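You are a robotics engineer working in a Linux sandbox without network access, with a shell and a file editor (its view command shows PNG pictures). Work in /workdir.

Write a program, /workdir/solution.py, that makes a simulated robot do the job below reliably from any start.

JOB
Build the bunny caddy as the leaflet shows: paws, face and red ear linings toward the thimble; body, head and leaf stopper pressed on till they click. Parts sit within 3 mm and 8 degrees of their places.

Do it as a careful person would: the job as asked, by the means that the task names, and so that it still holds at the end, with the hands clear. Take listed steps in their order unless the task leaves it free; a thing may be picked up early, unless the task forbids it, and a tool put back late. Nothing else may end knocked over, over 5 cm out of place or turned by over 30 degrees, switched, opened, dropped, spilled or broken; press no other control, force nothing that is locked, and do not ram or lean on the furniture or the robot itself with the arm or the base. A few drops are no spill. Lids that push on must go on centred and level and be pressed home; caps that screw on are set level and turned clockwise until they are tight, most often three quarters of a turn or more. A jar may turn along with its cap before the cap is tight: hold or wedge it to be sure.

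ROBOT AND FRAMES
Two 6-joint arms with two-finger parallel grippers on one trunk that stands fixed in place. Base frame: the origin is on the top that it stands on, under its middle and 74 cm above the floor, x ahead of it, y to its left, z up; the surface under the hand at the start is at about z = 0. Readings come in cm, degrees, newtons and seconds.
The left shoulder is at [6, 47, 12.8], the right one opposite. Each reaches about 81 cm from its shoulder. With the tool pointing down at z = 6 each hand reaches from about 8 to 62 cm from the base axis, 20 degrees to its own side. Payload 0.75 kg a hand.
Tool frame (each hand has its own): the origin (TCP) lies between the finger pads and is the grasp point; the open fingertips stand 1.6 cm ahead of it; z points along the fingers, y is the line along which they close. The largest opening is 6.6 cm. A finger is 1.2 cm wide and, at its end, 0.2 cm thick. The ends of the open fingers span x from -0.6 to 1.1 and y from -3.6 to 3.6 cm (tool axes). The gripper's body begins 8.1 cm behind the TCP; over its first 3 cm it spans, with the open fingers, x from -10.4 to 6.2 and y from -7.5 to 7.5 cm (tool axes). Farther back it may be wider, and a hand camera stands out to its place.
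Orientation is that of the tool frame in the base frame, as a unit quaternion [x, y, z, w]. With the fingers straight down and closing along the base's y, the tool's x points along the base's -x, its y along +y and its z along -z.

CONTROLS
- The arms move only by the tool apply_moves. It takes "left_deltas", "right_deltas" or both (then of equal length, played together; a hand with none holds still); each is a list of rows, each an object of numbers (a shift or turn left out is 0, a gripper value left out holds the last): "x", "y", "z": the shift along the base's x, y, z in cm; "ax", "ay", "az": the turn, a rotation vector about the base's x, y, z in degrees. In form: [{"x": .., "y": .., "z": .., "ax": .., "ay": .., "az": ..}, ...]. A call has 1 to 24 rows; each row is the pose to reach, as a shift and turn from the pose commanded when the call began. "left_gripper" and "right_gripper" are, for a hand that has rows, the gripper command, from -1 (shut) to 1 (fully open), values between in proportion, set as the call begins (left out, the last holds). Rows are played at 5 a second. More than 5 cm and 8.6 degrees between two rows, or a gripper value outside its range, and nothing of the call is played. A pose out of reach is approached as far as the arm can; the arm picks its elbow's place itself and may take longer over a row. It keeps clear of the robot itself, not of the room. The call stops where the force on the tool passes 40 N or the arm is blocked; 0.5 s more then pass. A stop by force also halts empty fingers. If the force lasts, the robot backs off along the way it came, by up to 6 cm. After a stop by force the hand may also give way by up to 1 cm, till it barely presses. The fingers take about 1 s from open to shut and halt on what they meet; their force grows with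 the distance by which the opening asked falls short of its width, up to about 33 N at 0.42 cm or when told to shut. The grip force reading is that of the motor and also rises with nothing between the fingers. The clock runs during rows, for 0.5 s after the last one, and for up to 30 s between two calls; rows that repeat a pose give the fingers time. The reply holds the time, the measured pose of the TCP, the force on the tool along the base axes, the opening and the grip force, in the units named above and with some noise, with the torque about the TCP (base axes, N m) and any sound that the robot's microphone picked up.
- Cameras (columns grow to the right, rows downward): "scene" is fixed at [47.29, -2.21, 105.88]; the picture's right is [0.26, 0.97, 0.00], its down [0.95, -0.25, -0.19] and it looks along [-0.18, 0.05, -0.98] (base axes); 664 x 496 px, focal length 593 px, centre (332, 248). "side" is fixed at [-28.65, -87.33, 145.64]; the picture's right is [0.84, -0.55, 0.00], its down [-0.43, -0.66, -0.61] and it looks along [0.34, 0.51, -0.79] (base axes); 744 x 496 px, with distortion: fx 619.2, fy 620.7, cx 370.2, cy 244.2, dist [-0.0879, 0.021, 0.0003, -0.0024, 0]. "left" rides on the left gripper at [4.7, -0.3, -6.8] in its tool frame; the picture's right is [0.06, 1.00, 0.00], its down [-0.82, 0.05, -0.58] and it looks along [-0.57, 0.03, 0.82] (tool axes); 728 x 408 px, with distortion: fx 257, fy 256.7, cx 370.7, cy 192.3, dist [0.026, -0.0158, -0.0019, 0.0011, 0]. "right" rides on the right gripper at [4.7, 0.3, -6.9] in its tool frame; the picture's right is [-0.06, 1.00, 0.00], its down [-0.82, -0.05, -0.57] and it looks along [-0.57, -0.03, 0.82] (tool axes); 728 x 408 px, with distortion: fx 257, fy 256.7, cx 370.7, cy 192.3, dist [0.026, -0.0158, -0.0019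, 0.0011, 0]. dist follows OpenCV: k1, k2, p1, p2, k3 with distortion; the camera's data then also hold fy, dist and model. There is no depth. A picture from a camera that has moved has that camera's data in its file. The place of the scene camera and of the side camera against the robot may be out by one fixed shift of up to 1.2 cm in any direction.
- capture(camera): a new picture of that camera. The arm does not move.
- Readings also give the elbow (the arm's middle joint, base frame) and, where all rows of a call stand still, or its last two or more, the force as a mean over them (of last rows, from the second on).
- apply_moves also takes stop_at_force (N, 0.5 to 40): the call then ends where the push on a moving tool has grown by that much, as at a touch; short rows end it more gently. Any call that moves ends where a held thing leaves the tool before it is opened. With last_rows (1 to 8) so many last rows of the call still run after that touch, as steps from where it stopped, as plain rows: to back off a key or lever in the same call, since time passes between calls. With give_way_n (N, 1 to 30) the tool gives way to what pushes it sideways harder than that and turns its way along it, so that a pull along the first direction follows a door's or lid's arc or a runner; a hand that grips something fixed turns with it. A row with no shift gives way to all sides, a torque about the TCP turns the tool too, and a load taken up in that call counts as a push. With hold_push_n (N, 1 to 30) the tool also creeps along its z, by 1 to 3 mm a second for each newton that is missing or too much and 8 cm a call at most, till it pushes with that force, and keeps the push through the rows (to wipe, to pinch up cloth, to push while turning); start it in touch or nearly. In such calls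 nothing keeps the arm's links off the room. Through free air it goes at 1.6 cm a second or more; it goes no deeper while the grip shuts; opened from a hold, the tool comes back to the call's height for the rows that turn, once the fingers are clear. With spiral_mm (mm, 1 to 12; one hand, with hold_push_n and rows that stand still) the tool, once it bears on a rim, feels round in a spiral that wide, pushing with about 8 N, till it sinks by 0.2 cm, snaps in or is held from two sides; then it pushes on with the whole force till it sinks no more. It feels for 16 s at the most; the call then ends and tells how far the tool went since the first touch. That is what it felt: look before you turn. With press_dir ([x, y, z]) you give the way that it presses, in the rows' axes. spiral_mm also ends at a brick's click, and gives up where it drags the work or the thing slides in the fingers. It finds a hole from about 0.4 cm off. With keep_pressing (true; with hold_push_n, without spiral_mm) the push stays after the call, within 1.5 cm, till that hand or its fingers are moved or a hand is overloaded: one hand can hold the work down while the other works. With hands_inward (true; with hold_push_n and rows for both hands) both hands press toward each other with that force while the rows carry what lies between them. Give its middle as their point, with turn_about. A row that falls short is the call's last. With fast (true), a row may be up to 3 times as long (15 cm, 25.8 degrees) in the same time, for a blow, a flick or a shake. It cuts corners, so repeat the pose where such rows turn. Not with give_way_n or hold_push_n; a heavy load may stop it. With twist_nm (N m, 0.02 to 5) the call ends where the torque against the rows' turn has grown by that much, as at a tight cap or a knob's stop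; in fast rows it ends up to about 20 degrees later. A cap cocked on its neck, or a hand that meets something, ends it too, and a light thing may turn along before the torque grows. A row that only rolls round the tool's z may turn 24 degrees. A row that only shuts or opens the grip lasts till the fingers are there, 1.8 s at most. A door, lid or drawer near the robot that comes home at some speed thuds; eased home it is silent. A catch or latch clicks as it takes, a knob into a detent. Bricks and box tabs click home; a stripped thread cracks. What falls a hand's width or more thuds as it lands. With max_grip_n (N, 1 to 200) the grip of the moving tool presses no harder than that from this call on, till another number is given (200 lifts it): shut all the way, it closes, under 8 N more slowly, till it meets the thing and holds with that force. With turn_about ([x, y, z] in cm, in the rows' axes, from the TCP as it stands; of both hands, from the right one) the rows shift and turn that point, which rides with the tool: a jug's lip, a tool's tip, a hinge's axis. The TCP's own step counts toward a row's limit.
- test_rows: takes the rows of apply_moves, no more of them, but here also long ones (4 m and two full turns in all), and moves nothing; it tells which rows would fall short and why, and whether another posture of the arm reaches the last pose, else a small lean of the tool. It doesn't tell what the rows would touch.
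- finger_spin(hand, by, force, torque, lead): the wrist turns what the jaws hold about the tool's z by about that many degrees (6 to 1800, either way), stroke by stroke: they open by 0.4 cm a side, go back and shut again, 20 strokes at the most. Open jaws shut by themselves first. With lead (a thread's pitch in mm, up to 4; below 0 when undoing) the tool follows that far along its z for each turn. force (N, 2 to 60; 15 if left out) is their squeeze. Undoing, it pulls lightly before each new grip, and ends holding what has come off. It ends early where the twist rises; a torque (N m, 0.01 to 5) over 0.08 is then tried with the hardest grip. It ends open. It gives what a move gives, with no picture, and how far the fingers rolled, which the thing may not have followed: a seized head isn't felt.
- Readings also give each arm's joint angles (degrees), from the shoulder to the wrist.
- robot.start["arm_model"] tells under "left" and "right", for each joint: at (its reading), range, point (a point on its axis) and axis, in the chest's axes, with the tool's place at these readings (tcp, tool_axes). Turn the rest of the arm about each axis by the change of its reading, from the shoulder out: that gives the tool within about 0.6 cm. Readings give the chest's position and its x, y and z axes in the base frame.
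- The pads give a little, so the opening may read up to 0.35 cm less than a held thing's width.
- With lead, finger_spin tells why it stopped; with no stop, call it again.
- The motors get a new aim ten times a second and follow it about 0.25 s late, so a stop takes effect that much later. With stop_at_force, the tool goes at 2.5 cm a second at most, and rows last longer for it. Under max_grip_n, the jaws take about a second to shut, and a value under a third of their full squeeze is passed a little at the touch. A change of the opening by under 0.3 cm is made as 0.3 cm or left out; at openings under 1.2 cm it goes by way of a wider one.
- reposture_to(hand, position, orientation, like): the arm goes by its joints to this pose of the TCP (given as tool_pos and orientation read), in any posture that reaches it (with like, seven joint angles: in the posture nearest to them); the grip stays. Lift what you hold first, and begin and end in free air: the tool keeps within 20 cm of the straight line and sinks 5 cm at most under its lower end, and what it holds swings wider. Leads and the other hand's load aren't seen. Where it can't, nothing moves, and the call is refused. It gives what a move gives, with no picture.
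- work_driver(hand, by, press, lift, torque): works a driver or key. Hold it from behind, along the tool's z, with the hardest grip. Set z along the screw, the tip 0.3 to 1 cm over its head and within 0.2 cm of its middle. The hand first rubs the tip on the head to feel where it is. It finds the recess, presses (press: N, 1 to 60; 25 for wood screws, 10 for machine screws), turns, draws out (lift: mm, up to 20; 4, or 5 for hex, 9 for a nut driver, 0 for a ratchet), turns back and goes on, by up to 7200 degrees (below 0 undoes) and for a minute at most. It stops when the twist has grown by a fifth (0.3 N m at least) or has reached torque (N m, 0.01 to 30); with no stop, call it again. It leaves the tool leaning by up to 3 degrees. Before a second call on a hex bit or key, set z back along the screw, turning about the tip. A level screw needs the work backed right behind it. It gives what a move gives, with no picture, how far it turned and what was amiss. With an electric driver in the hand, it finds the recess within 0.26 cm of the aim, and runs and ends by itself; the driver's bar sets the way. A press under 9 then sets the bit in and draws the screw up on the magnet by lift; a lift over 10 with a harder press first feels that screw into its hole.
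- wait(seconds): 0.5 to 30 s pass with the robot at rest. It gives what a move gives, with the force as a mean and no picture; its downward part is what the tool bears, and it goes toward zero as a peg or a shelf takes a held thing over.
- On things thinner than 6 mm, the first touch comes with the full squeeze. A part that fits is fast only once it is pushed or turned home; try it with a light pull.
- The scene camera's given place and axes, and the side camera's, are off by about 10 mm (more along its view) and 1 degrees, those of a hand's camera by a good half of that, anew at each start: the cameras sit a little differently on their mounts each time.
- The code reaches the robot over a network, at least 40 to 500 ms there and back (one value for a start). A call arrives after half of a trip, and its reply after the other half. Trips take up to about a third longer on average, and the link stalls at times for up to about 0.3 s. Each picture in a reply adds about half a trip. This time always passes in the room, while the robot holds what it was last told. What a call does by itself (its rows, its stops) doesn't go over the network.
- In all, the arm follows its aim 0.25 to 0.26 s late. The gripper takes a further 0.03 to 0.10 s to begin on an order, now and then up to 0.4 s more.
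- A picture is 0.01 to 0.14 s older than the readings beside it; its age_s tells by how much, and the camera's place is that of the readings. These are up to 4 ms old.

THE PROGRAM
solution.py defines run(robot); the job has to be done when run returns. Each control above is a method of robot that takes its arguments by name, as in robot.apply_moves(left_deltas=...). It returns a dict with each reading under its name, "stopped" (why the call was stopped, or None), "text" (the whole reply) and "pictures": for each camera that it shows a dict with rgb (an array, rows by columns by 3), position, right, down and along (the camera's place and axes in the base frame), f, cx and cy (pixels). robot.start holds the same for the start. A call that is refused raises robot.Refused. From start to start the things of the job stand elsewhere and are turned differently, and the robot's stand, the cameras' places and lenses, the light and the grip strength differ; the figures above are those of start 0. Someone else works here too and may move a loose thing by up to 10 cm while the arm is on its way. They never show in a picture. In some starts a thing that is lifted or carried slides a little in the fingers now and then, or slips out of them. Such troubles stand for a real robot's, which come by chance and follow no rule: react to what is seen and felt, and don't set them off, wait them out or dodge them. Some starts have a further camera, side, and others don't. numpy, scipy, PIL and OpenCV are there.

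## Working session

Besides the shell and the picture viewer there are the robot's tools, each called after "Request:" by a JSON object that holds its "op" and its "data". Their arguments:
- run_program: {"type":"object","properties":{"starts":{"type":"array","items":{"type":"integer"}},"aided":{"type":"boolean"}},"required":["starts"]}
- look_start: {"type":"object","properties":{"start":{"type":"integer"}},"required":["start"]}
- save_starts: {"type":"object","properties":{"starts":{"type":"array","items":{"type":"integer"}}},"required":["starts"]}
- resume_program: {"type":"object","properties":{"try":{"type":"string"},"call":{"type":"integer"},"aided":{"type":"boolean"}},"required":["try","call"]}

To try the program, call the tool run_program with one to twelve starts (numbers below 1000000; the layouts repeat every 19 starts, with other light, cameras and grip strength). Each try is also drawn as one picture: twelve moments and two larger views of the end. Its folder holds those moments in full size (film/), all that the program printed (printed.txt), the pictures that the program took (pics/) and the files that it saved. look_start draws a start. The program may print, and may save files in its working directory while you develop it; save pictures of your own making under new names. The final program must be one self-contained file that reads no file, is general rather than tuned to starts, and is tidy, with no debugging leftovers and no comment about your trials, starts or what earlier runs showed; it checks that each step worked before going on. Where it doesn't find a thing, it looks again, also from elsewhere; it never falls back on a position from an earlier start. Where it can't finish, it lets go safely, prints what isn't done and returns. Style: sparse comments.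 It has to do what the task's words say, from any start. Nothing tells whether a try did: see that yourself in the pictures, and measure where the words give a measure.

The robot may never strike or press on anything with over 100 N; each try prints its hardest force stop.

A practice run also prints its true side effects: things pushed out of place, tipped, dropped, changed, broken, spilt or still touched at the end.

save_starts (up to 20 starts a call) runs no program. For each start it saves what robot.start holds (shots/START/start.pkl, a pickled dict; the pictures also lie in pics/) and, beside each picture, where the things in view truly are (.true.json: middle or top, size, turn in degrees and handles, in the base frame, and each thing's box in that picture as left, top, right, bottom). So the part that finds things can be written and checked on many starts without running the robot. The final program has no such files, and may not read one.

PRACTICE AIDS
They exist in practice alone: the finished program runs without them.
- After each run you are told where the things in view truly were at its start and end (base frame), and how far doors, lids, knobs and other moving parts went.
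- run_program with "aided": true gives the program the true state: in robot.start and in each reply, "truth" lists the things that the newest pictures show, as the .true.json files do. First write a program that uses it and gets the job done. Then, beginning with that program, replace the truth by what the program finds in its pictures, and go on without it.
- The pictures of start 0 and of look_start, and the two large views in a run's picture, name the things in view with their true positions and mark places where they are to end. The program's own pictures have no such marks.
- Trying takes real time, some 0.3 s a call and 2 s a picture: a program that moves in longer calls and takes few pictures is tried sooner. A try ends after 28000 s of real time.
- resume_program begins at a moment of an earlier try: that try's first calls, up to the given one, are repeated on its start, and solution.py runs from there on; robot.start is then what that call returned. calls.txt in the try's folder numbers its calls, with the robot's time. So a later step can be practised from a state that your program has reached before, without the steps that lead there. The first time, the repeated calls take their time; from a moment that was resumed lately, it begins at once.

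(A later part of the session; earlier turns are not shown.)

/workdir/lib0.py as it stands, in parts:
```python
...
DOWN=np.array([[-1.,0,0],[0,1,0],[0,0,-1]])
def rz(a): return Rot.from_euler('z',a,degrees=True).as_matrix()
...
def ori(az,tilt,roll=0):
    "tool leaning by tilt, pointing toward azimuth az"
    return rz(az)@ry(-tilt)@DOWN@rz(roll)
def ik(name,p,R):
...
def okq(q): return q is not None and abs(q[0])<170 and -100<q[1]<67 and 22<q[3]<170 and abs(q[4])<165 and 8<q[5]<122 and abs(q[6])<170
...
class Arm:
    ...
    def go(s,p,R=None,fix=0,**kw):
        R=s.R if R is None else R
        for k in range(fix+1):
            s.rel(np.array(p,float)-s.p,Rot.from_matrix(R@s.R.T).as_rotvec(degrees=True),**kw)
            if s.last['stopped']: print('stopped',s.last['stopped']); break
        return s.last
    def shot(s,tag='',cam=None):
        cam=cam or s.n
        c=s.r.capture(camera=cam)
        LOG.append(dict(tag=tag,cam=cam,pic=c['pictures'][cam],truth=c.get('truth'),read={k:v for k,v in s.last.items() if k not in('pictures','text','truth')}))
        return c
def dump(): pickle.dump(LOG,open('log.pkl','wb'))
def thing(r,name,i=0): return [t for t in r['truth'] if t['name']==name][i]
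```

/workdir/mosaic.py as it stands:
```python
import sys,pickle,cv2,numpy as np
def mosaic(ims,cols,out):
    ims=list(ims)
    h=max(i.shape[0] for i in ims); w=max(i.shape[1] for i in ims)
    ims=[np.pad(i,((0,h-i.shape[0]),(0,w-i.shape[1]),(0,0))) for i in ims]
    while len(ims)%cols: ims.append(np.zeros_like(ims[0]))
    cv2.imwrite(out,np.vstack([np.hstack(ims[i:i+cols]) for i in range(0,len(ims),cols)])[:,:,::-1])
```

View /workdir/view/a.png

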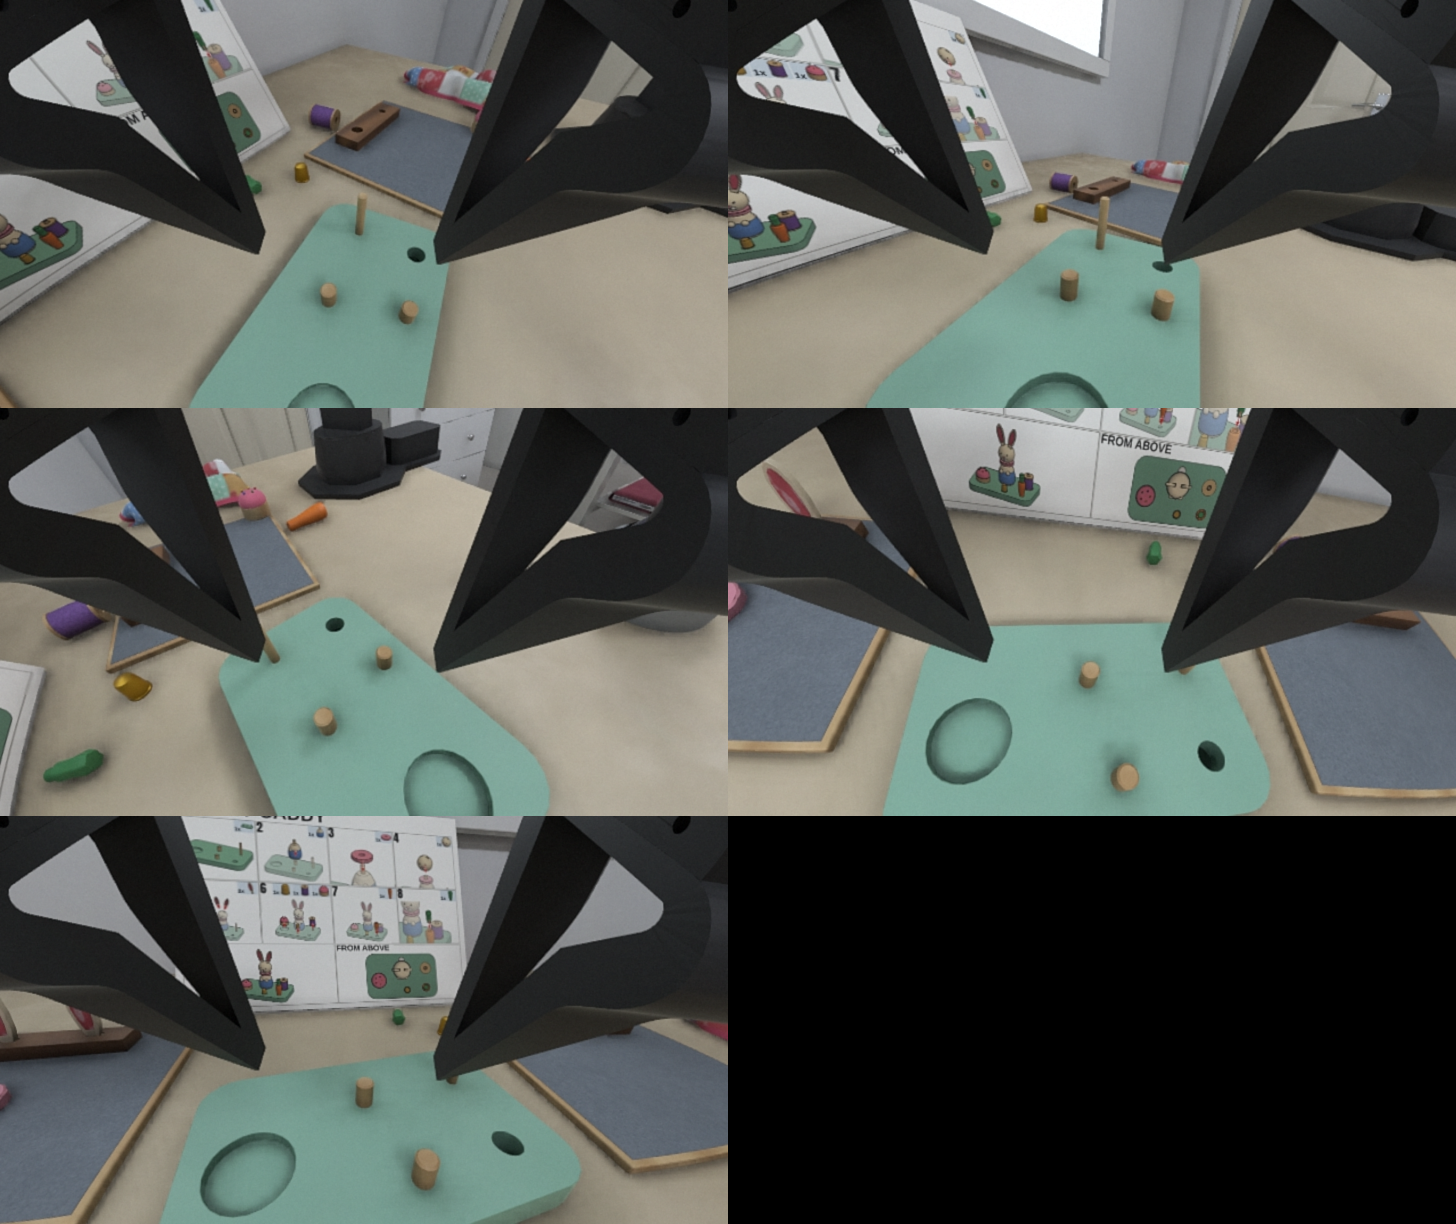

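View /workdir/view/b.png

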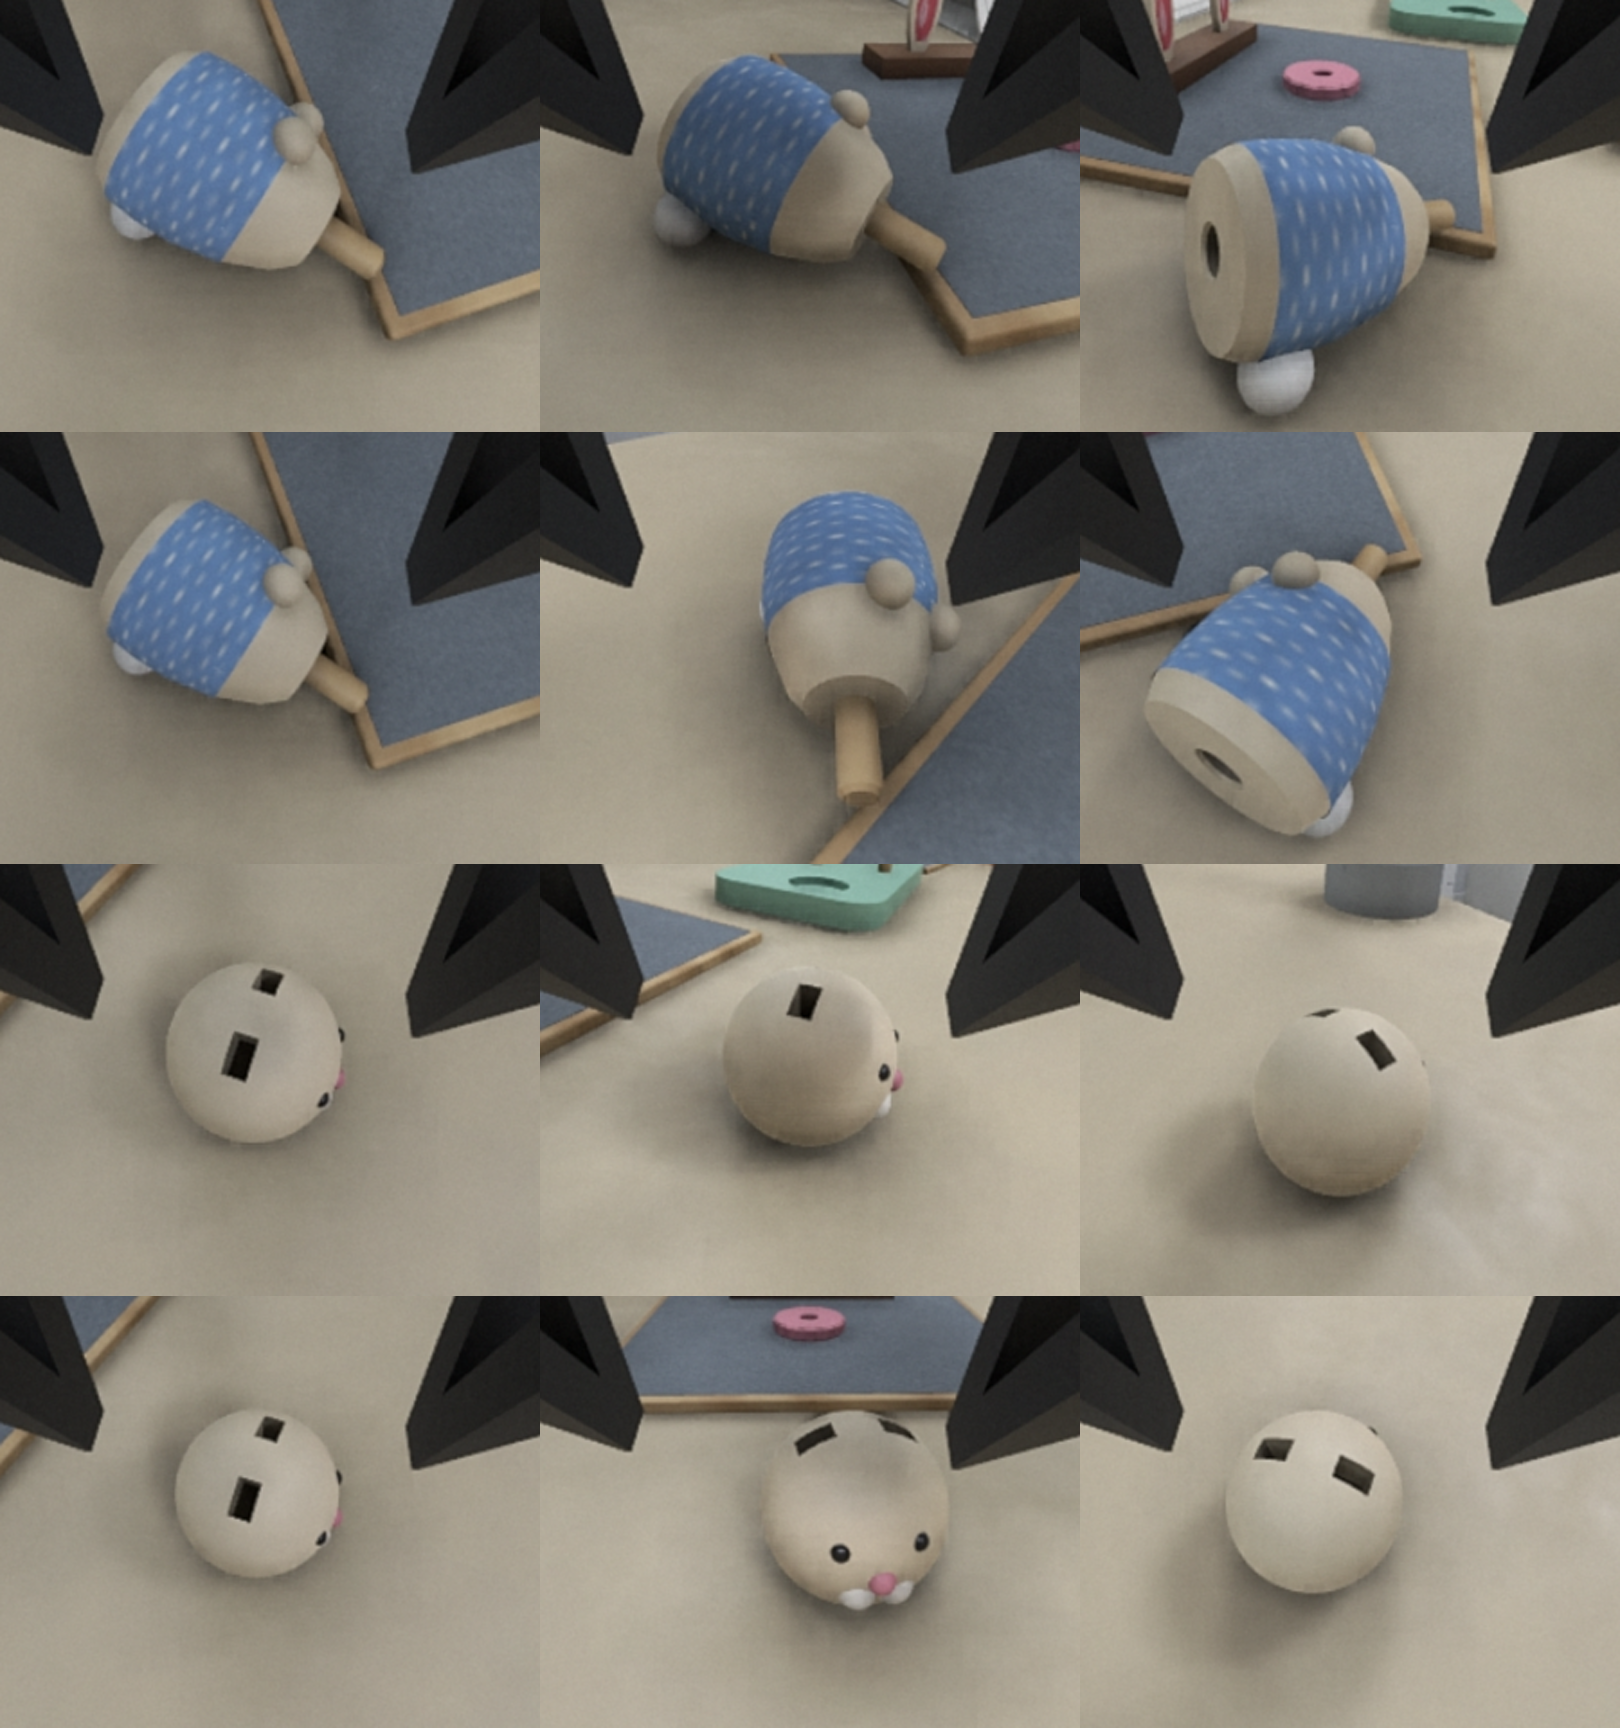

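```bash
cd /workdir; python3 -c "
from mosaic import *
L=pickle.load(open('runs/004_start0/log.pkl','rb'))
def crop(l,s=2.4): return cv2.resize(l['pic']['rgb'][20:200,280:450][::-1,::-1],None,fx=s,fy=s,interpolation=cv2.INTER_CUBIC)
idx=[17,18,19,20,21,26,27,28,32,33,38,39,43,44,47,48]
mosaic([crop(L[i]) for i in idx],4,'view/b.png')
"
```

```text
(no output)
```

View /workdir/view/b.png

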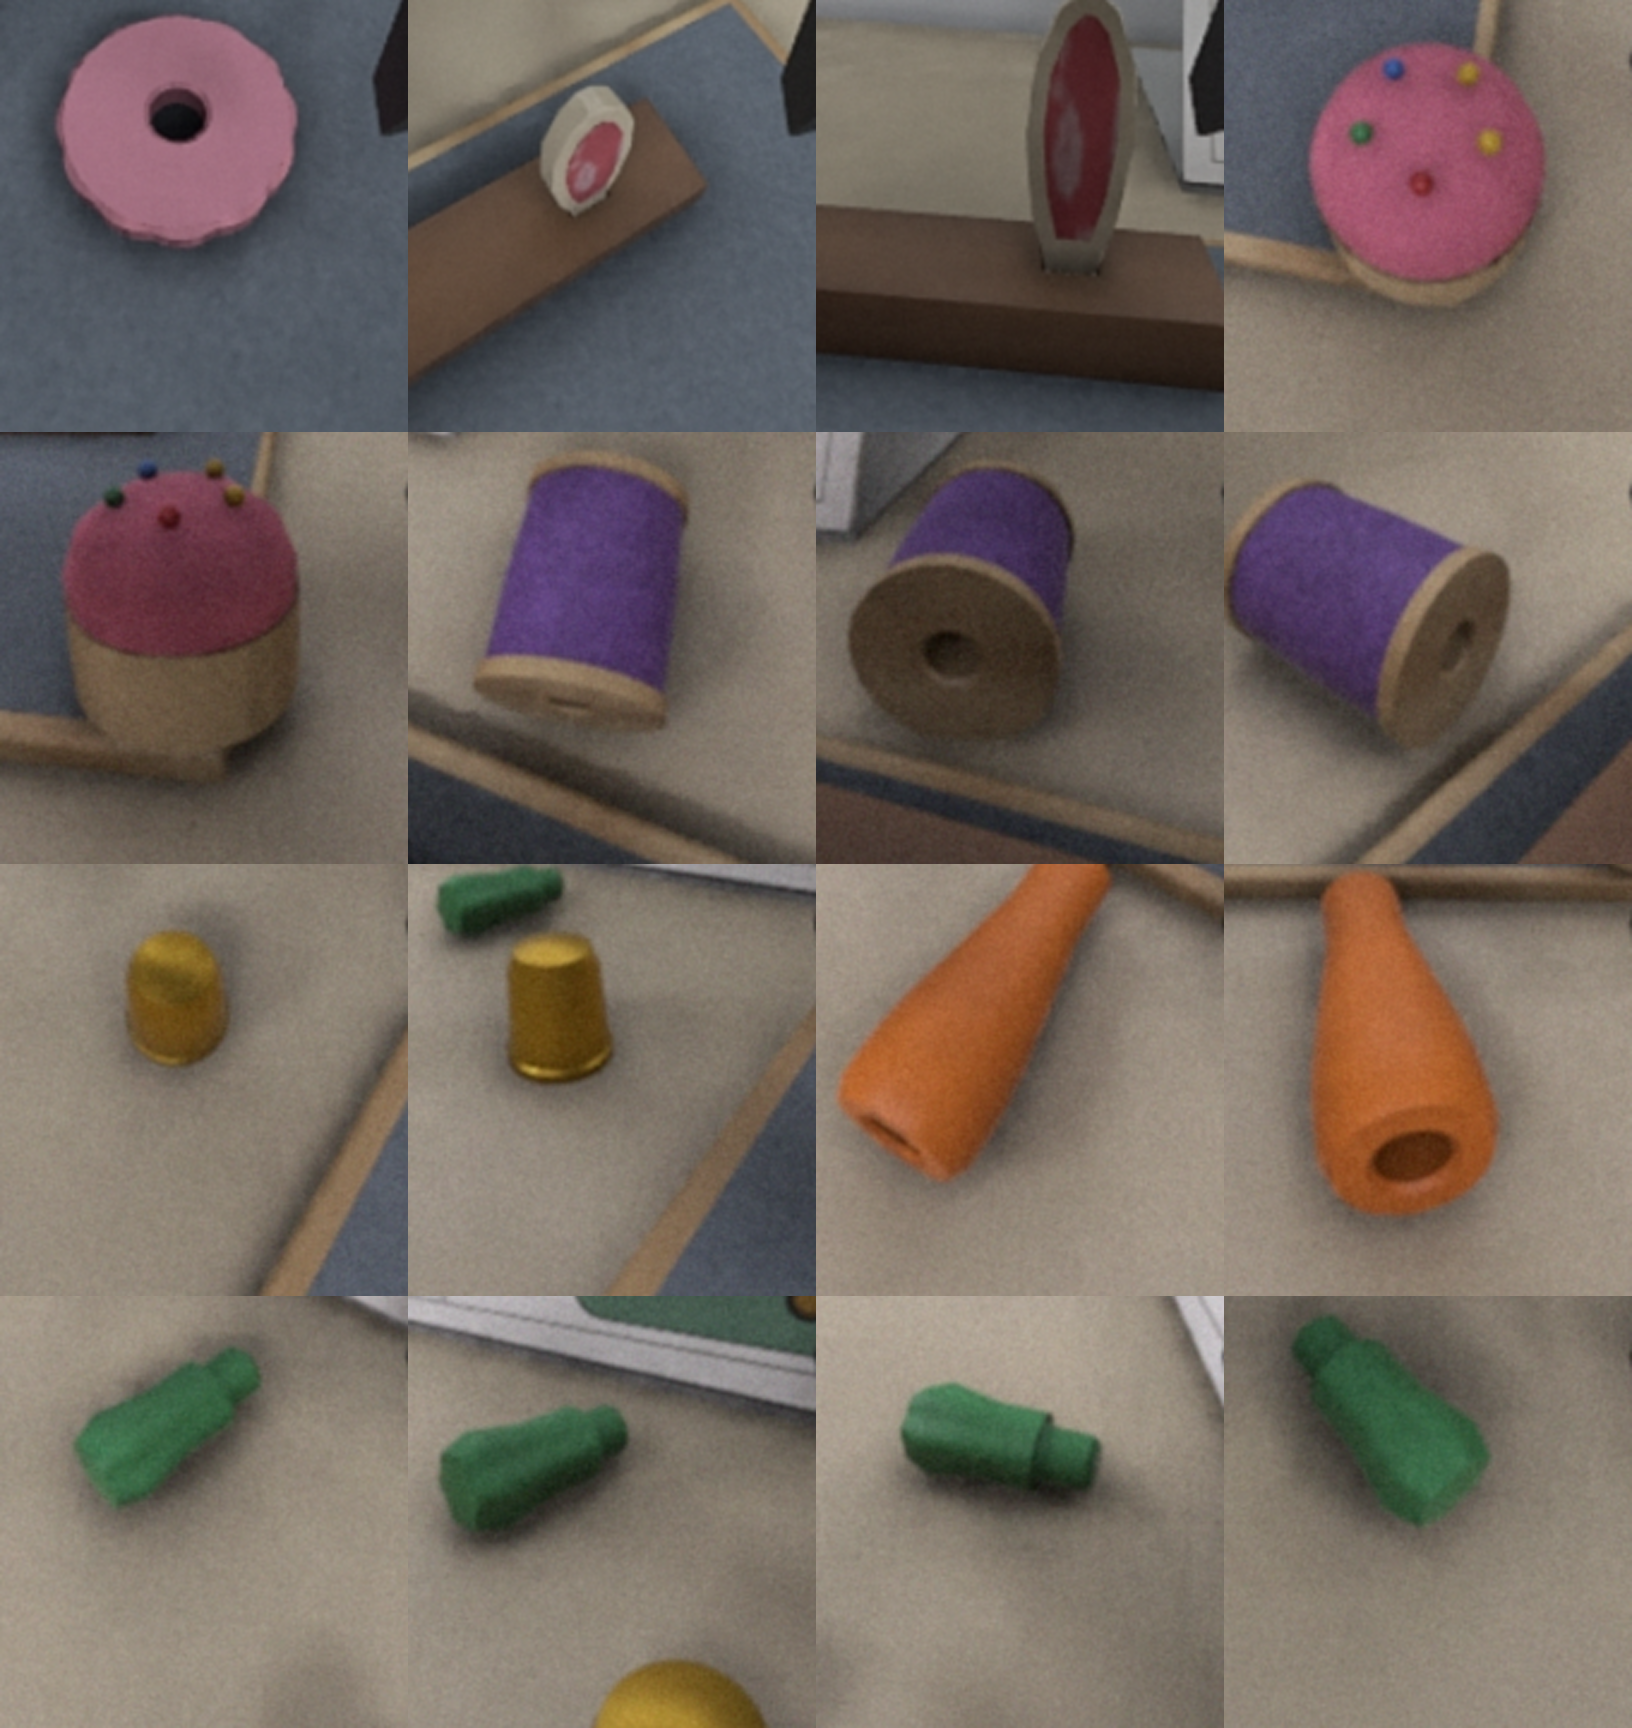

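```bash
cd /workdir
python3 -c "
from lib0 import *
from mosaic import *
im=cv2.imread('runs/002_start0/pics/018_scene.png'); c=json.load(open('runs/002_start0/pics/018_scene.json'))
R=np.c_[c['right'],c['down'],c['along']]
xs,ys=np.meshgrid(np.arange(-14,14,0.025),np.arange(9,-9,-0.025))
P=np.stack([xs,ys,xs*0+2],-1)@rz(-82).T+[29.5,-3.6,0]
X=(P-c['position'])@R
o=cv2.remap(im,(X[...,0]/X[...,2]*c['f']+c['cx']-.5).astype('f4'),(X[...,1]/X[...,2]*c['f']+c['cy']-.5).astype('f4'),cv2.INTER_CUBIC)
o[::40,::4]=0;o[::4,::40]=0; o[360]=0;o[:,560]=0
cv2.imwrite('view/a.png',o)
"
```

```text
(no output)
```

View /workdir/view/a.png

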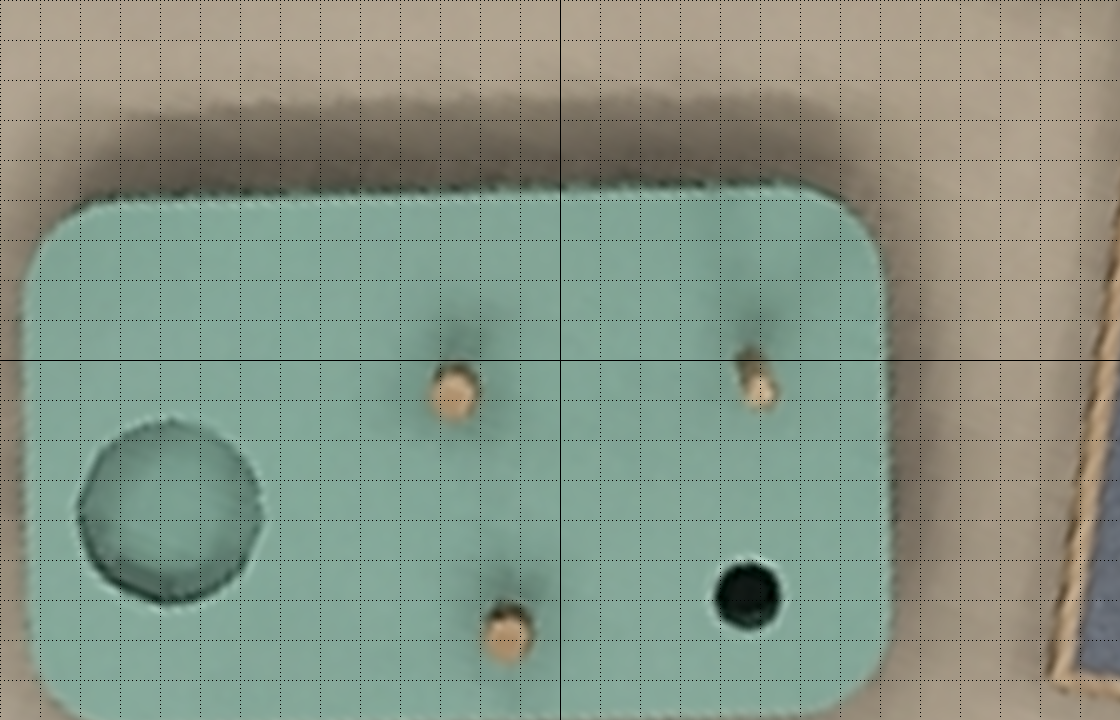

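```bash
cd /workdir; cat > geo.py <<'EOF'
import numpy as np
import cv2
from scipy.spatial.transform import Rotation

X_AXIS, Y_AXIS, UP = np.eye(3)


# ---------------------------------------------------------------- poses

def unit(v):
    v = np.asarray(v, float)
    return v / np.maximum(np.linalg.norm(v, axis=-1, keepdims=True), 1e-12)


def turn(vector):
    return cv2.Rodrigues(np.radians(np.asarray(vector, float)))[0]


def turn_of(R):
    return Rotation.from_matrix(R).as_rotvec(degrees=True)


def rx(a):
    return turn([a, 0, 0])


def ry(a):
    return turn([0, a, 0])


def rz(a):
    return turn([0, 0, a])


def pose(p=(0, 0, 0), R=None):
    T = np.eye(4)
    T[:3, 3] = p
    if R is not None:
        T[:3, :3] = R
    return T


def inv(T):
    return pose(-T[:3, :3].T @ T[:3, 3], T[:3, :3].T)


def at(T, points):
    return np.asarray(points, float) @ T[:3, :3].T + T[:3, 3]


def nudged(T, step):
    """T shifted by step[:3] (cm) and turned about its origin by step[3:] (degrees)."""
    return pose(T[:3, 3] + step[:3], turn(step[3:]) @ T[:3, :3])


def shifted(T, d):
    return pose(T[:3, 3] + d, T[:3, :3])


def offset(A, B):
    """The step that nudges B onto A."""
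    return np.r_[A[:3, 3] - B[:3, 3], turn_of(A[:3, :3] @ B[:3, :3].T)]


def angle(a, b):
    return float(np.degrees(np.arccos(np.clip(unit(a) @ unit(b), -1, 1))))


def swing(a, b):
    """The shortest turn that takes direction a to direction b."""
    axis = np.cross(a, b)
    if np.linalg.norm(axis) < 1e-9:
        axis = np.cross(a, [0.3, 0.5, 0.8])
    return turn(unit(axis) * angle(a, b))


def azimuth(v):
    return float(np.degrees(np.arctan2(v[1], v[0])))


def wrap(a):
    return (a + 180) % 360 - 180


def norm(v):
    return np.linalg.norm(v, axis=-1)


# ---------------------------------------------------------------- shapes

NONE, MINT, WOOD, CREAM, BLUE, WHITE, PINK, ROSE, RED, PURPLE, GOLD, ORANGE, GREEN, DARK, BLACK, BROWN, FELT = range(17)


def spaced(length, gap):
    n = max(1, int(round(length / gap)))
    return (np.arange(n) + 0.5) / n


class Lathe:
    """A solid of revolution; rows are (radius, height, paint up to the next row)."""

    def __init__(self, rows, centre=(0, 0), gap=0.22):
        self.r, self.z = np.array([row[:2] for row in rows], float).T
        self.paint = np.array([row[2] for row in rows[:-1]])
        self.centre = np.array([*centre, 0.0])
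        self.gap = gap
        self.dr, self.dz = np.diff(self.r), np.diff(self.z)
        bend = np.abs(wrap(np.diff(np.degrees(np.arctan2(self.dz, self.dr)))))
        rims = np.r_[True, (bend > 40) | (np.diff(self.paint) != 0), True] & (self.r > 0)
        rings = [(r, z, a) for r, z in zip(self.r[rims], self.z[rims])
                 for a in 2 * np.pi * spaced(max(2 * np.pi * round(r, 1), 14 * gap), gap)]
        r, z, a = np.array(rings).reshape(-1, 3).T
        self.rim = np.c_[r * np.cos(a), r * np.sin(a), z]
        self.rim_way = np.c_[-np.sin(a), np.cos(a), 0 * a]
        walls = [(i, s) for i in np.flatnonzero(self.dz > 1e-6)
                 for s in spaced(round(np.hypot(self.dr[i], self.dz[i]), 1), gap)]
        i, s = np.array(walls).reshape(-1, 2).T
        i = i.astype(int)
        self.wall = self.r[i] + s * self.dr[i], self.z[i] + s * self.dz[i], self.dr[i] / self.dz[i]

    def lines(self, eye):
        e = eye - self.centre
        r, z, slope = self.wall
        c = (r + slope * (e[2] - z)) / max(np.hypot(e[0], e[1]), 1e-6)
        half = np.arccos(np.where(np.abs(c) < 1, c, np.nan))
        points, ways = [self.rim], [self.rim_way]
        for a in (np.arctan2(e[1], e[0]) + half, np.arctan2(e[1], e[0]) - half):
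            points.append(np.c_[r * np.cos(a), r * np.sin(a), z])
            ways.append(np.c_[slope * np.cos(a), slope * np.sin(a), 1 + 0 * a])
        return np.vstack(points) + self.centre, np.vstack(ways)

    def cast(self, eye, D):
        e = eye - self.centre
        flat = np.abs(self.dz) < 1e-6
        k = self.dr / np.where(flat, 1, self.dz)
        r0 = self.r[:-1] + k * (e[2] - self.z[:-1])
        dz = D[:, 2:]
        a = (D[:, :2] ** 2).sum(1, keepdims=True) - (k * dz) ** 2
        b = (D[:, :2] @ e[:2])[:, None] - r0 * k * dz
        root = np.sqrt(b * b - a * (e[0] ** 2 + e[1] ** 2 - r0 ** 2))
        t = np.where(flat, (self.z[:-1] - e[2]) / dz, (-b - np.sign(self.dz) * root) / a)
        x, y = e[0] + t * D[:, :1], e[1] + t * D[:, 1:2]
        s = np.where(flat, (np.hypot(x, y) - self.r[:-1]) / self.dr, (e[2] + t * dz - self.z[:-1]) / self.dz)
        t = np.where((s >= 0) & (s <= 1) & (t > 0), t, np.inf)
        i, n = t.argmin(1), np.arange(len(D))
        out = unit(np.c_[x[n, i], y[n, i]])
        return t[n, i], self.paint[i], unit(np.c_[out * self.dz[i, None], -self.dr[i]])


class Ball:
    """An ellipsoid, cut flat under floor; slots are dark rectangles (x, half length, half width) on its top."""

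    def __init__(self, centre, radii, paint, slots=(), floor=None, gap=0.2):
        self.centre, self.radii = np.array(centre, float), np.ones(3) * radii
        self.paint, self.slots, self.floor = paint, slots, floor
        self.around = 2 * np.pi * spaced(max(2 * np.pi * round(self.radii[0], 1), 12 * gap), gap)

    def lines(self, eye):
        e = (eye - self.centre) / self.radii
        d = np.linalg.norm(e)
        u = unit(np.cross(e, [0.31, 0.53, 0.79]))
        v = np.cross(e / d, u)
        c, s = np.cos(self.around)[:, None], np.sin(self.around)[:, None]
        points = [(e / d ** 2 + np.sqrt(1 - 1 / d ** 2) * (c * u + s * v)) * self.radii]
        ways = [(c * v - s * u) * self.radii]
        for x, hx, hy in self.slots:
            for side in (-1, 1):
                long = np.c_[x + hx * np.linspace(-0.8, 0.8, 9), np.full(9, side * hy)]
                short = np.c_[np.full(5, x + side * hx), hy * np.linspace(-0.65, 0.65, 5)]
                for q, way in ((long, X_AXIS), (short, Y_AXIS)):
                    P = np.c_[q, self.radii[2] * np.sqrt(1 - ((q / self.radii[:2]) ** 2).sum(1))]
                    n = P / self.radii ** 2
                    points.append(P)
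                    ways.append(way - UP * (n @ way / n[:, 2])[:, None])
        return np.vstack(points) + self.centre, np.vstack(ways)

    def cast(self, eye, D):
        e, d = (eye - self.centre) / self.radii, D / self.radii
        a, b = (d * d).sum(1), d @ e
        t = (-b - np.sqrt(b * b - a * (e @ e - 1))) / a
        P = eye - self.centre + t[:, None] * D
        paint = np.full(len(D), self.paint)
        for x, hx, hy in self.slots:
            paint[(np.abs(P[:, 0] - x) < hx) & (np.abs(P[:, 1]) < hy) & (P[:, 2] > 0)] = DARK
        if self.floor is not None:
            t[P[:, 2] + self.centre[2] < self.floor] = np.inf
        return np.where(t > 0, t, np.inf), paint, unit(P / self.radii ** 2)


class Slab:
    """A convex outline (anticlockwise, in the xy of frame) drawn out from low to high; holes are (x, y, radius)."""

    def __init__(self, outline, low, high, paint, frame=None, holes=(), gap=0.3):
        frame = np.eye(4) if frame is None else frame
        R = frame[:3, :3]
        A = np.array(outline, float)
        E = np.roll(A, -1, 0) - A
        sides = unit(np.c_[E[:, 1], -E[:, 0], 0 * E[:, 0]])
        self.normals = np.vstack([sides, UP, -UP]) @ R.T
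        self.reach = np.r_[(sides[:, :2] * A).sum(1), high, -low] + self.normals @ frame[:3, 3]
        self.paint, self.holes = paint, holes
        rows = [(*(a + s * e), z, *e, 0) for a, e in zip(A, E) for z in (low, high)
                for s in spaced(round(np.linalg.norm(e), 1), gap)]
        if high - low > gap:
            rows += [(*a, low + s * (high - low), 0, 0, 1) for a in A for s in spaced(round(high - low, 1), gap)]
        rows = np.array(rows)
        self.points, self.ways = at(frame, rows[:, :3]), rows[:, 3:] @ R.T

    def lines(self, eye):
        return self.points, self.ways

    def cast(self, eye, D):
        rate = D @ self.normals.T
        t = (self.reach - self.normals @ eye) / rate
        enter = np.where(rate < 0, t, -np.inf)
        face, first = enter.argmax(1), enter.max(1)
        hit = (first < np.where(rate > 0, t, np.inf).min(1)) & (first > 0)
        for x, y, r in self.holes:
            hit &= norm(eye[:2] + first[:, None] * D[:, :2] - [x, y]) > r
        return np.where(hit, first, np.inf), np.full(len(D), self.paint), self.normals[face]


class Shape:
    def __init__(self, *pieces):
        self.pieces = pieces

    def lines(self, eye):
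        with np.errstate(all='ignore'):
            points, ways = zip(*(piece.lines(eye) for piece in self.pieces))
        return np.vstack(points), np.vstack(ways)

    def cast(self, eye, D):
        with np.errstate(all='ignore'):
            t, paint, normal = map(np.array, zip(*(piece.cast(eye, D) for piece in self.pieces)))
        i, n = t.argmin(0), np.arange(len(D))
        hit = np.isfinite(t[i, n])
        return t[i, n], np.where(hit, paint[i, n], NONE), np.where(hit[:, None], normal[i, n], 0)


def cast_all(things, eye, D):
    """Depth, paint and normal of the nearest of the (shape, pose) things along rays D from eye."""
    best = np.full(len(D), np.inf), np.full(len(D), NONE), np.zeros((len(D), 3))
    for shape, T in things:
        t, paint, normal = shape.cast(at(inv(T), eye), D @ T[:3, :3])
        near = t < best[0]
        best[0][near], best[1][near], best[2][near] = t[near], paint[near], normal[near] @ T[:3, :3].T
    return best


def rounded(w, h, r, n=8):
    return [(sx * (w / 2 - r) + r * np.cos(a), sy * (h / 2 - r) + r * np.sin(a))
            for k, (sx, sy) in enumerate(((1, 1), (-1, 1), (-1, -1), (1, -1)))
            for a in np.linspace(k * np.pi / 2, (k + 1) * np.pi / 2, n)]
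EOF
cat > vis0.py <<'EOF'
# dev fitter with plain gradient edges, for measuring shapes
from geo import *
import pickle, json
from scipy.optimize import least_squares
np.set_printoptions(precision=3,suppress=True,linewidth=200)
class View:
    def __init__(s,pic):
        s.rgb=pic['rgb']; U,_,V=np.linalg.svd(np.c_[pic['right'],pic['down'],pic['along']])
        s.T=pose(pic['position'],U@V); s.given=s.T.copy()
        s.f=np.array([pic['f'],pic.get('fy',pic['f'])]); s.c=np.array([pic['cx'],pic['cy']])-0.5
        s.dist=np.array(pic.get('dist',np.zeros(5)),float)
        s.img=cv2.GaussianBlur(np.log(s.rgb.astype('f4')+12),(0,0),0.6)
    def lens(s,C):
        z=np.maximum(C[...,2],1e-3); x,y=np.clip(C[...,0]/z,-1.7,1.7),np.clip(C[...,1]/z,-1.7,1.7); r=x*x+y*y
        k1,k2,p1,p2,k3=s.dist; g=1+r*(k1+r*(k2+r*k3))
        return np.stack([x*g+2*p1*x*y+p2*(r+2*x*x),y*g+p1*(r+2*y*y)+2*p2*x*y],-1)*s.f+s.c
    def pix(s,X,T=None): return s.lens(at(inv(s.T if T is None else T),X))
    def rays(s,uv):
        K=np.array([[s.f[0],0,s.c[0]],[0,s.f[1],s.c[1]],[0,0,1]])
        n=cv2.undistortPoints(np.asarray(uv,float).reshape(-1,1,2),K,s.dist).reshape(-1,2)
        return unit(np.c_[n,np.ones(len(n))])@s.T[:3,:3].T
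def samples(v,shape,T,others=()):
    eye=v.T[:3,3]; e=at(inv(T),eye)
    P,W=shape.lines(e); idx=np.arange(len(P)); X=at(T,P); W=W@T[:3,:3].T
    uv=v.pix(X); h,w=v.rgb.shape[:2]
    ok=np.isfinite(uv).all(1)&(uv>4).all(1)&(uv<[w-5,h-5]).all(1)&((X-eye)@v.T[:3,2]>1)
    idx,X,W,uv=idx[ok],X[ok],W[ok],uv[ok]
    d=norm(X-eye); D=unit(X-eye); N=unit(np.cross(D,W)); eps=1.3/v.f[0]
    th=[(shape,T),*others]
    ta,la,na=cast_all(th,eye,unit(D-N*eps)); tb,lb,nb=cast_all(th,eye,unit(D+N*eps))
    with np.errstate(all='ignore'):
        ok=(np.maximum(ta,tb)>d-0.25)&(np.abs(np.minimum(ta,tb)-d)<0.9)&((la!=lb)|((na*nb).sum(1)<0.6)|(np.abs(ta-tb)>0.8))
    wv=v.pix(X+0.01*unit(W))-uv; n=unit(np.c_[-wv[:,1],wv[:,0]]); n*=np.sign(((v.pix(X+0.01*N)-uv)*n).sum(1))[:,None]
    return idx[ok],X[ok],uv[ok],n[ok],la[ok],lb[ok]
def prof(img,uv,n,s):
    t=np.c_[-n[:,1],n[:,0]]; o=0
    for k in(-1.2,0,1.2):
        p=(uv[:,None]+s[None,:,None]*n[:,None]+k*t[:,None]).astype('f4')
        o=o+cv2.remap(img,p[...,0],p[...,1],cv2.INTER_LINEAR,borderMode=cv2.BORDER_REPLICATE)
    return o/3
def search(v,uv,n,R,la,lb,ok=None):
    s=np.arange(-R-3,R+3.01,0.5); C=prof(v.img,uv,n,s); L=C.mean(2,keepdims=True); F=np.concatenate([L,(C-L)*3],2)
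    G=norm(F[:,2:]-F[:,:-2]); ss=s[1:-1]
    dark=L[...,0]<np.log(62); dk=cv2.dilate(dark.astype('u1'),np.ones((1,9),'u1'))[:,1:-1]>0
    want=np.isin(la,[DARK,BLACK])|np.isin(lb,[DARK,BLACK])
    sc=G*np.exp(-0.5*(ss/R)**2*1.5)*(np.abs(ss)<=R)
    pk=np.zeros_like(G,bool); pk[:,1:-1]=(G[:,1:-1]>=G[:,2:])&(G[:,1:-1]>=G[:,:-2])
    sc=sc*pk; i=np.clip(sc.argmax(1),1,len(ss)-2); k=np.arange(len(uv))
    a,b,c=G[k,i-1],G[k,i],G[k,i+1]; d=ss[i]+0.25*(a-c)/np.minimum(a-2*b+c,-1e-6)
    w=np.clip((b-0.025)/0.08,0,1)*(sc.max(1)>0)*(want|~dk[k,i])
    return np.clip(d,-R,R),w
def draw(v,items,scale=1,box=None,found=None):
    im=v.rgb
    x0,y0,x1,y1=box if box is not None else (0,0,im.shape[1],im.shape[0])
    im=np.pad(im,((300,300),(300,300),(0,0)))[y0+300:y1+300,x0+300:x1+300]
    im=cv2.resize(im,None,fx=scale,fy=scale,interpolation=cv2.INTER_CUBIC)
    for k,(sh,T) in enumerate(items):
        uv=samples(v,sh,T,items[:k]+items[k+1:])[2]
        for p in (uv-[x0,y0]+0.5)*scale-0.5: cv2.circle(im,tuple(int(round(a*16)) for a in p),12,(255,255,0),-1,cv2.LINE_AA,4)
    return im
def refit(obs,build,par,free,rounds=(6,4,3,2,2),wprior=2.0,verbose=True,fixpose=False):
    """obs: list of [view,T]; every view has its own object pose. par: dict of shape parameters."""
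    p0=np.array([par[k] for k in free]); q=p0.copy()
    mk=lambda q: build({**par,**dict(zip(free,q))})
    for R in rounds:
        sh=mk(q); data=[]
        for v,T in obs:
            idx,X,uv,n,la,lb=samples(v,sh,T); d,w=search(v,uv,n,R,la,lb)
            e=at(inv(T),v.T[:3,3]); P0=sh.lines(e)[0]
            J=np.zeros((len(idx),6+len(q)))
            for j in range(6):
                st=np.zeros(6); st[j]=1e-3
                J[:,j]=((v.pix(at(nudged(T,st),P0[idx]))-uv)*n).sum(1)/1e-3
            data.append([J,d,w,idx,n,uv,e,len(P0)])
        for j in range(len(q)):
            for h in(2e-4,-2e-4):
                qq=q.copy(); qq[j]+=h; s2=mk(qq)
                if len(s2.lines(data[0][6])[0])==data[0][7]: break
            else: continue
            for (v,T),(J,d,w,idx,n,uv,e,_) in zip(obs,data):
                J[:,6+j]=np.nan_to_num(((v.pix(at(T,s2.lines(e)[0][idx]))-uv)*n).sum(1)/h)
        m=len(obs); x=np.zeros(6*m+len(q))
        for it in range(5):
            H=np.diag(np.r_[np.tile([1,1,1,.1,.1,.1],m)*(1e6 if fixpose else 1),np.full(len(q),wprior**2)]); g=np.r_[np.zeros(6*m),wprior**2*(p0-q)]; rs=[]
            for k,(J,d,w,*_) in enumerate(data):
                ii=np.r_[6*k:6*k+6,6*m:6*m+len(q)]; r=d-J@x[ii]; ww=w/(1+(r/max(0.5,R/(2+it)))**2)**2
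                H[np.ix_(ii,ii)]+=J.T@(J*ww[:,None]); g[ii]+=J.T@(ww*d); rs.append(np.median(np.abs(r[w>.3])) if (w>.3).any() else 9)
            x=np.linalg.solve(H,g)
        for k,o in enumerate(obs): o[1]=nudged(o[1],x[6*k:6*k+6])
        q=q+x[6*m:]
    if verbose:
        sd=np.sqrt(np.diag(np.linalg.inv(H)))[6*m:]*0.4
        print('res',np.round(rs,2)); print(', '.join(f'{k}={a:.3f}({b:.3f})' for k,a,b in zip(free,q,sd)))
    return {**par,**dict(zip(free,map(float,q)))}
EOF
cat lib0.py > solution.py; cat >> solution.py <<'EOF'
def run(robot):
    A={n:Arm(robot,n) for n in('left','right')}
    c0=np.array(thing(robot.start,'caddy base')['centre']); c0[2]=2
    rng=np.random.default_rng(1)
    for n,o in(('left','right'),('right','left')):
        a=A[n]; sg=1 if n=='left' else -1
        A[o].go([A[o].p[0],A[o].p[1],24]); A[o].go([28,-sg*40,24],DOWN)
        az0=np.degrees(np.arctan2(c0[1]-47*sg,c0[0]-6)); k=0; todo=[]
        while len(todo)<36:
            R=ori(az0+rng.uniform(-110,110),rng.uniform(0,50),0); R=R@rz(rng.uniform(-180,180))
            look=R@unit3([-0.3+rng.normal()*.15,rng.normal()*.2,1]); p=c0-look*rng.uniform(17,30)-R@[4.7,0,-6.8]
            q=ik(n,p,R)
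            if not okq(q) or p[2]<11 or abs(q[4])>80 or q[5]<25 or abs(q[6])>140: continue
            pts=np.array([R@[x,y,z]+p for x in(-10.4,6.2) for y in(-7.5,7.5) for z in(-8,-14)]+[p])
            if pts[:,2].min()<11 or pts[:,0].max()>50 or np.hypot(pts[:,0],pts[:,1]).min()<14: continue
            todo.append((q,p,R))
        todo.sort(key=lambda t:t[0][6])
        for q,p,R in todo:
            a.go(p,R,step=4)
            print(n,'err',a.p-p,Rot.from_matrix(a.R@R.T).as_rotvec(degrees=True),'q',a.q,a.F)
            a.shot('base')
    dump()
def unit3(v): return np.array(v)/np.linalg.norm(v)
EOF
```

```text
(no output)
```

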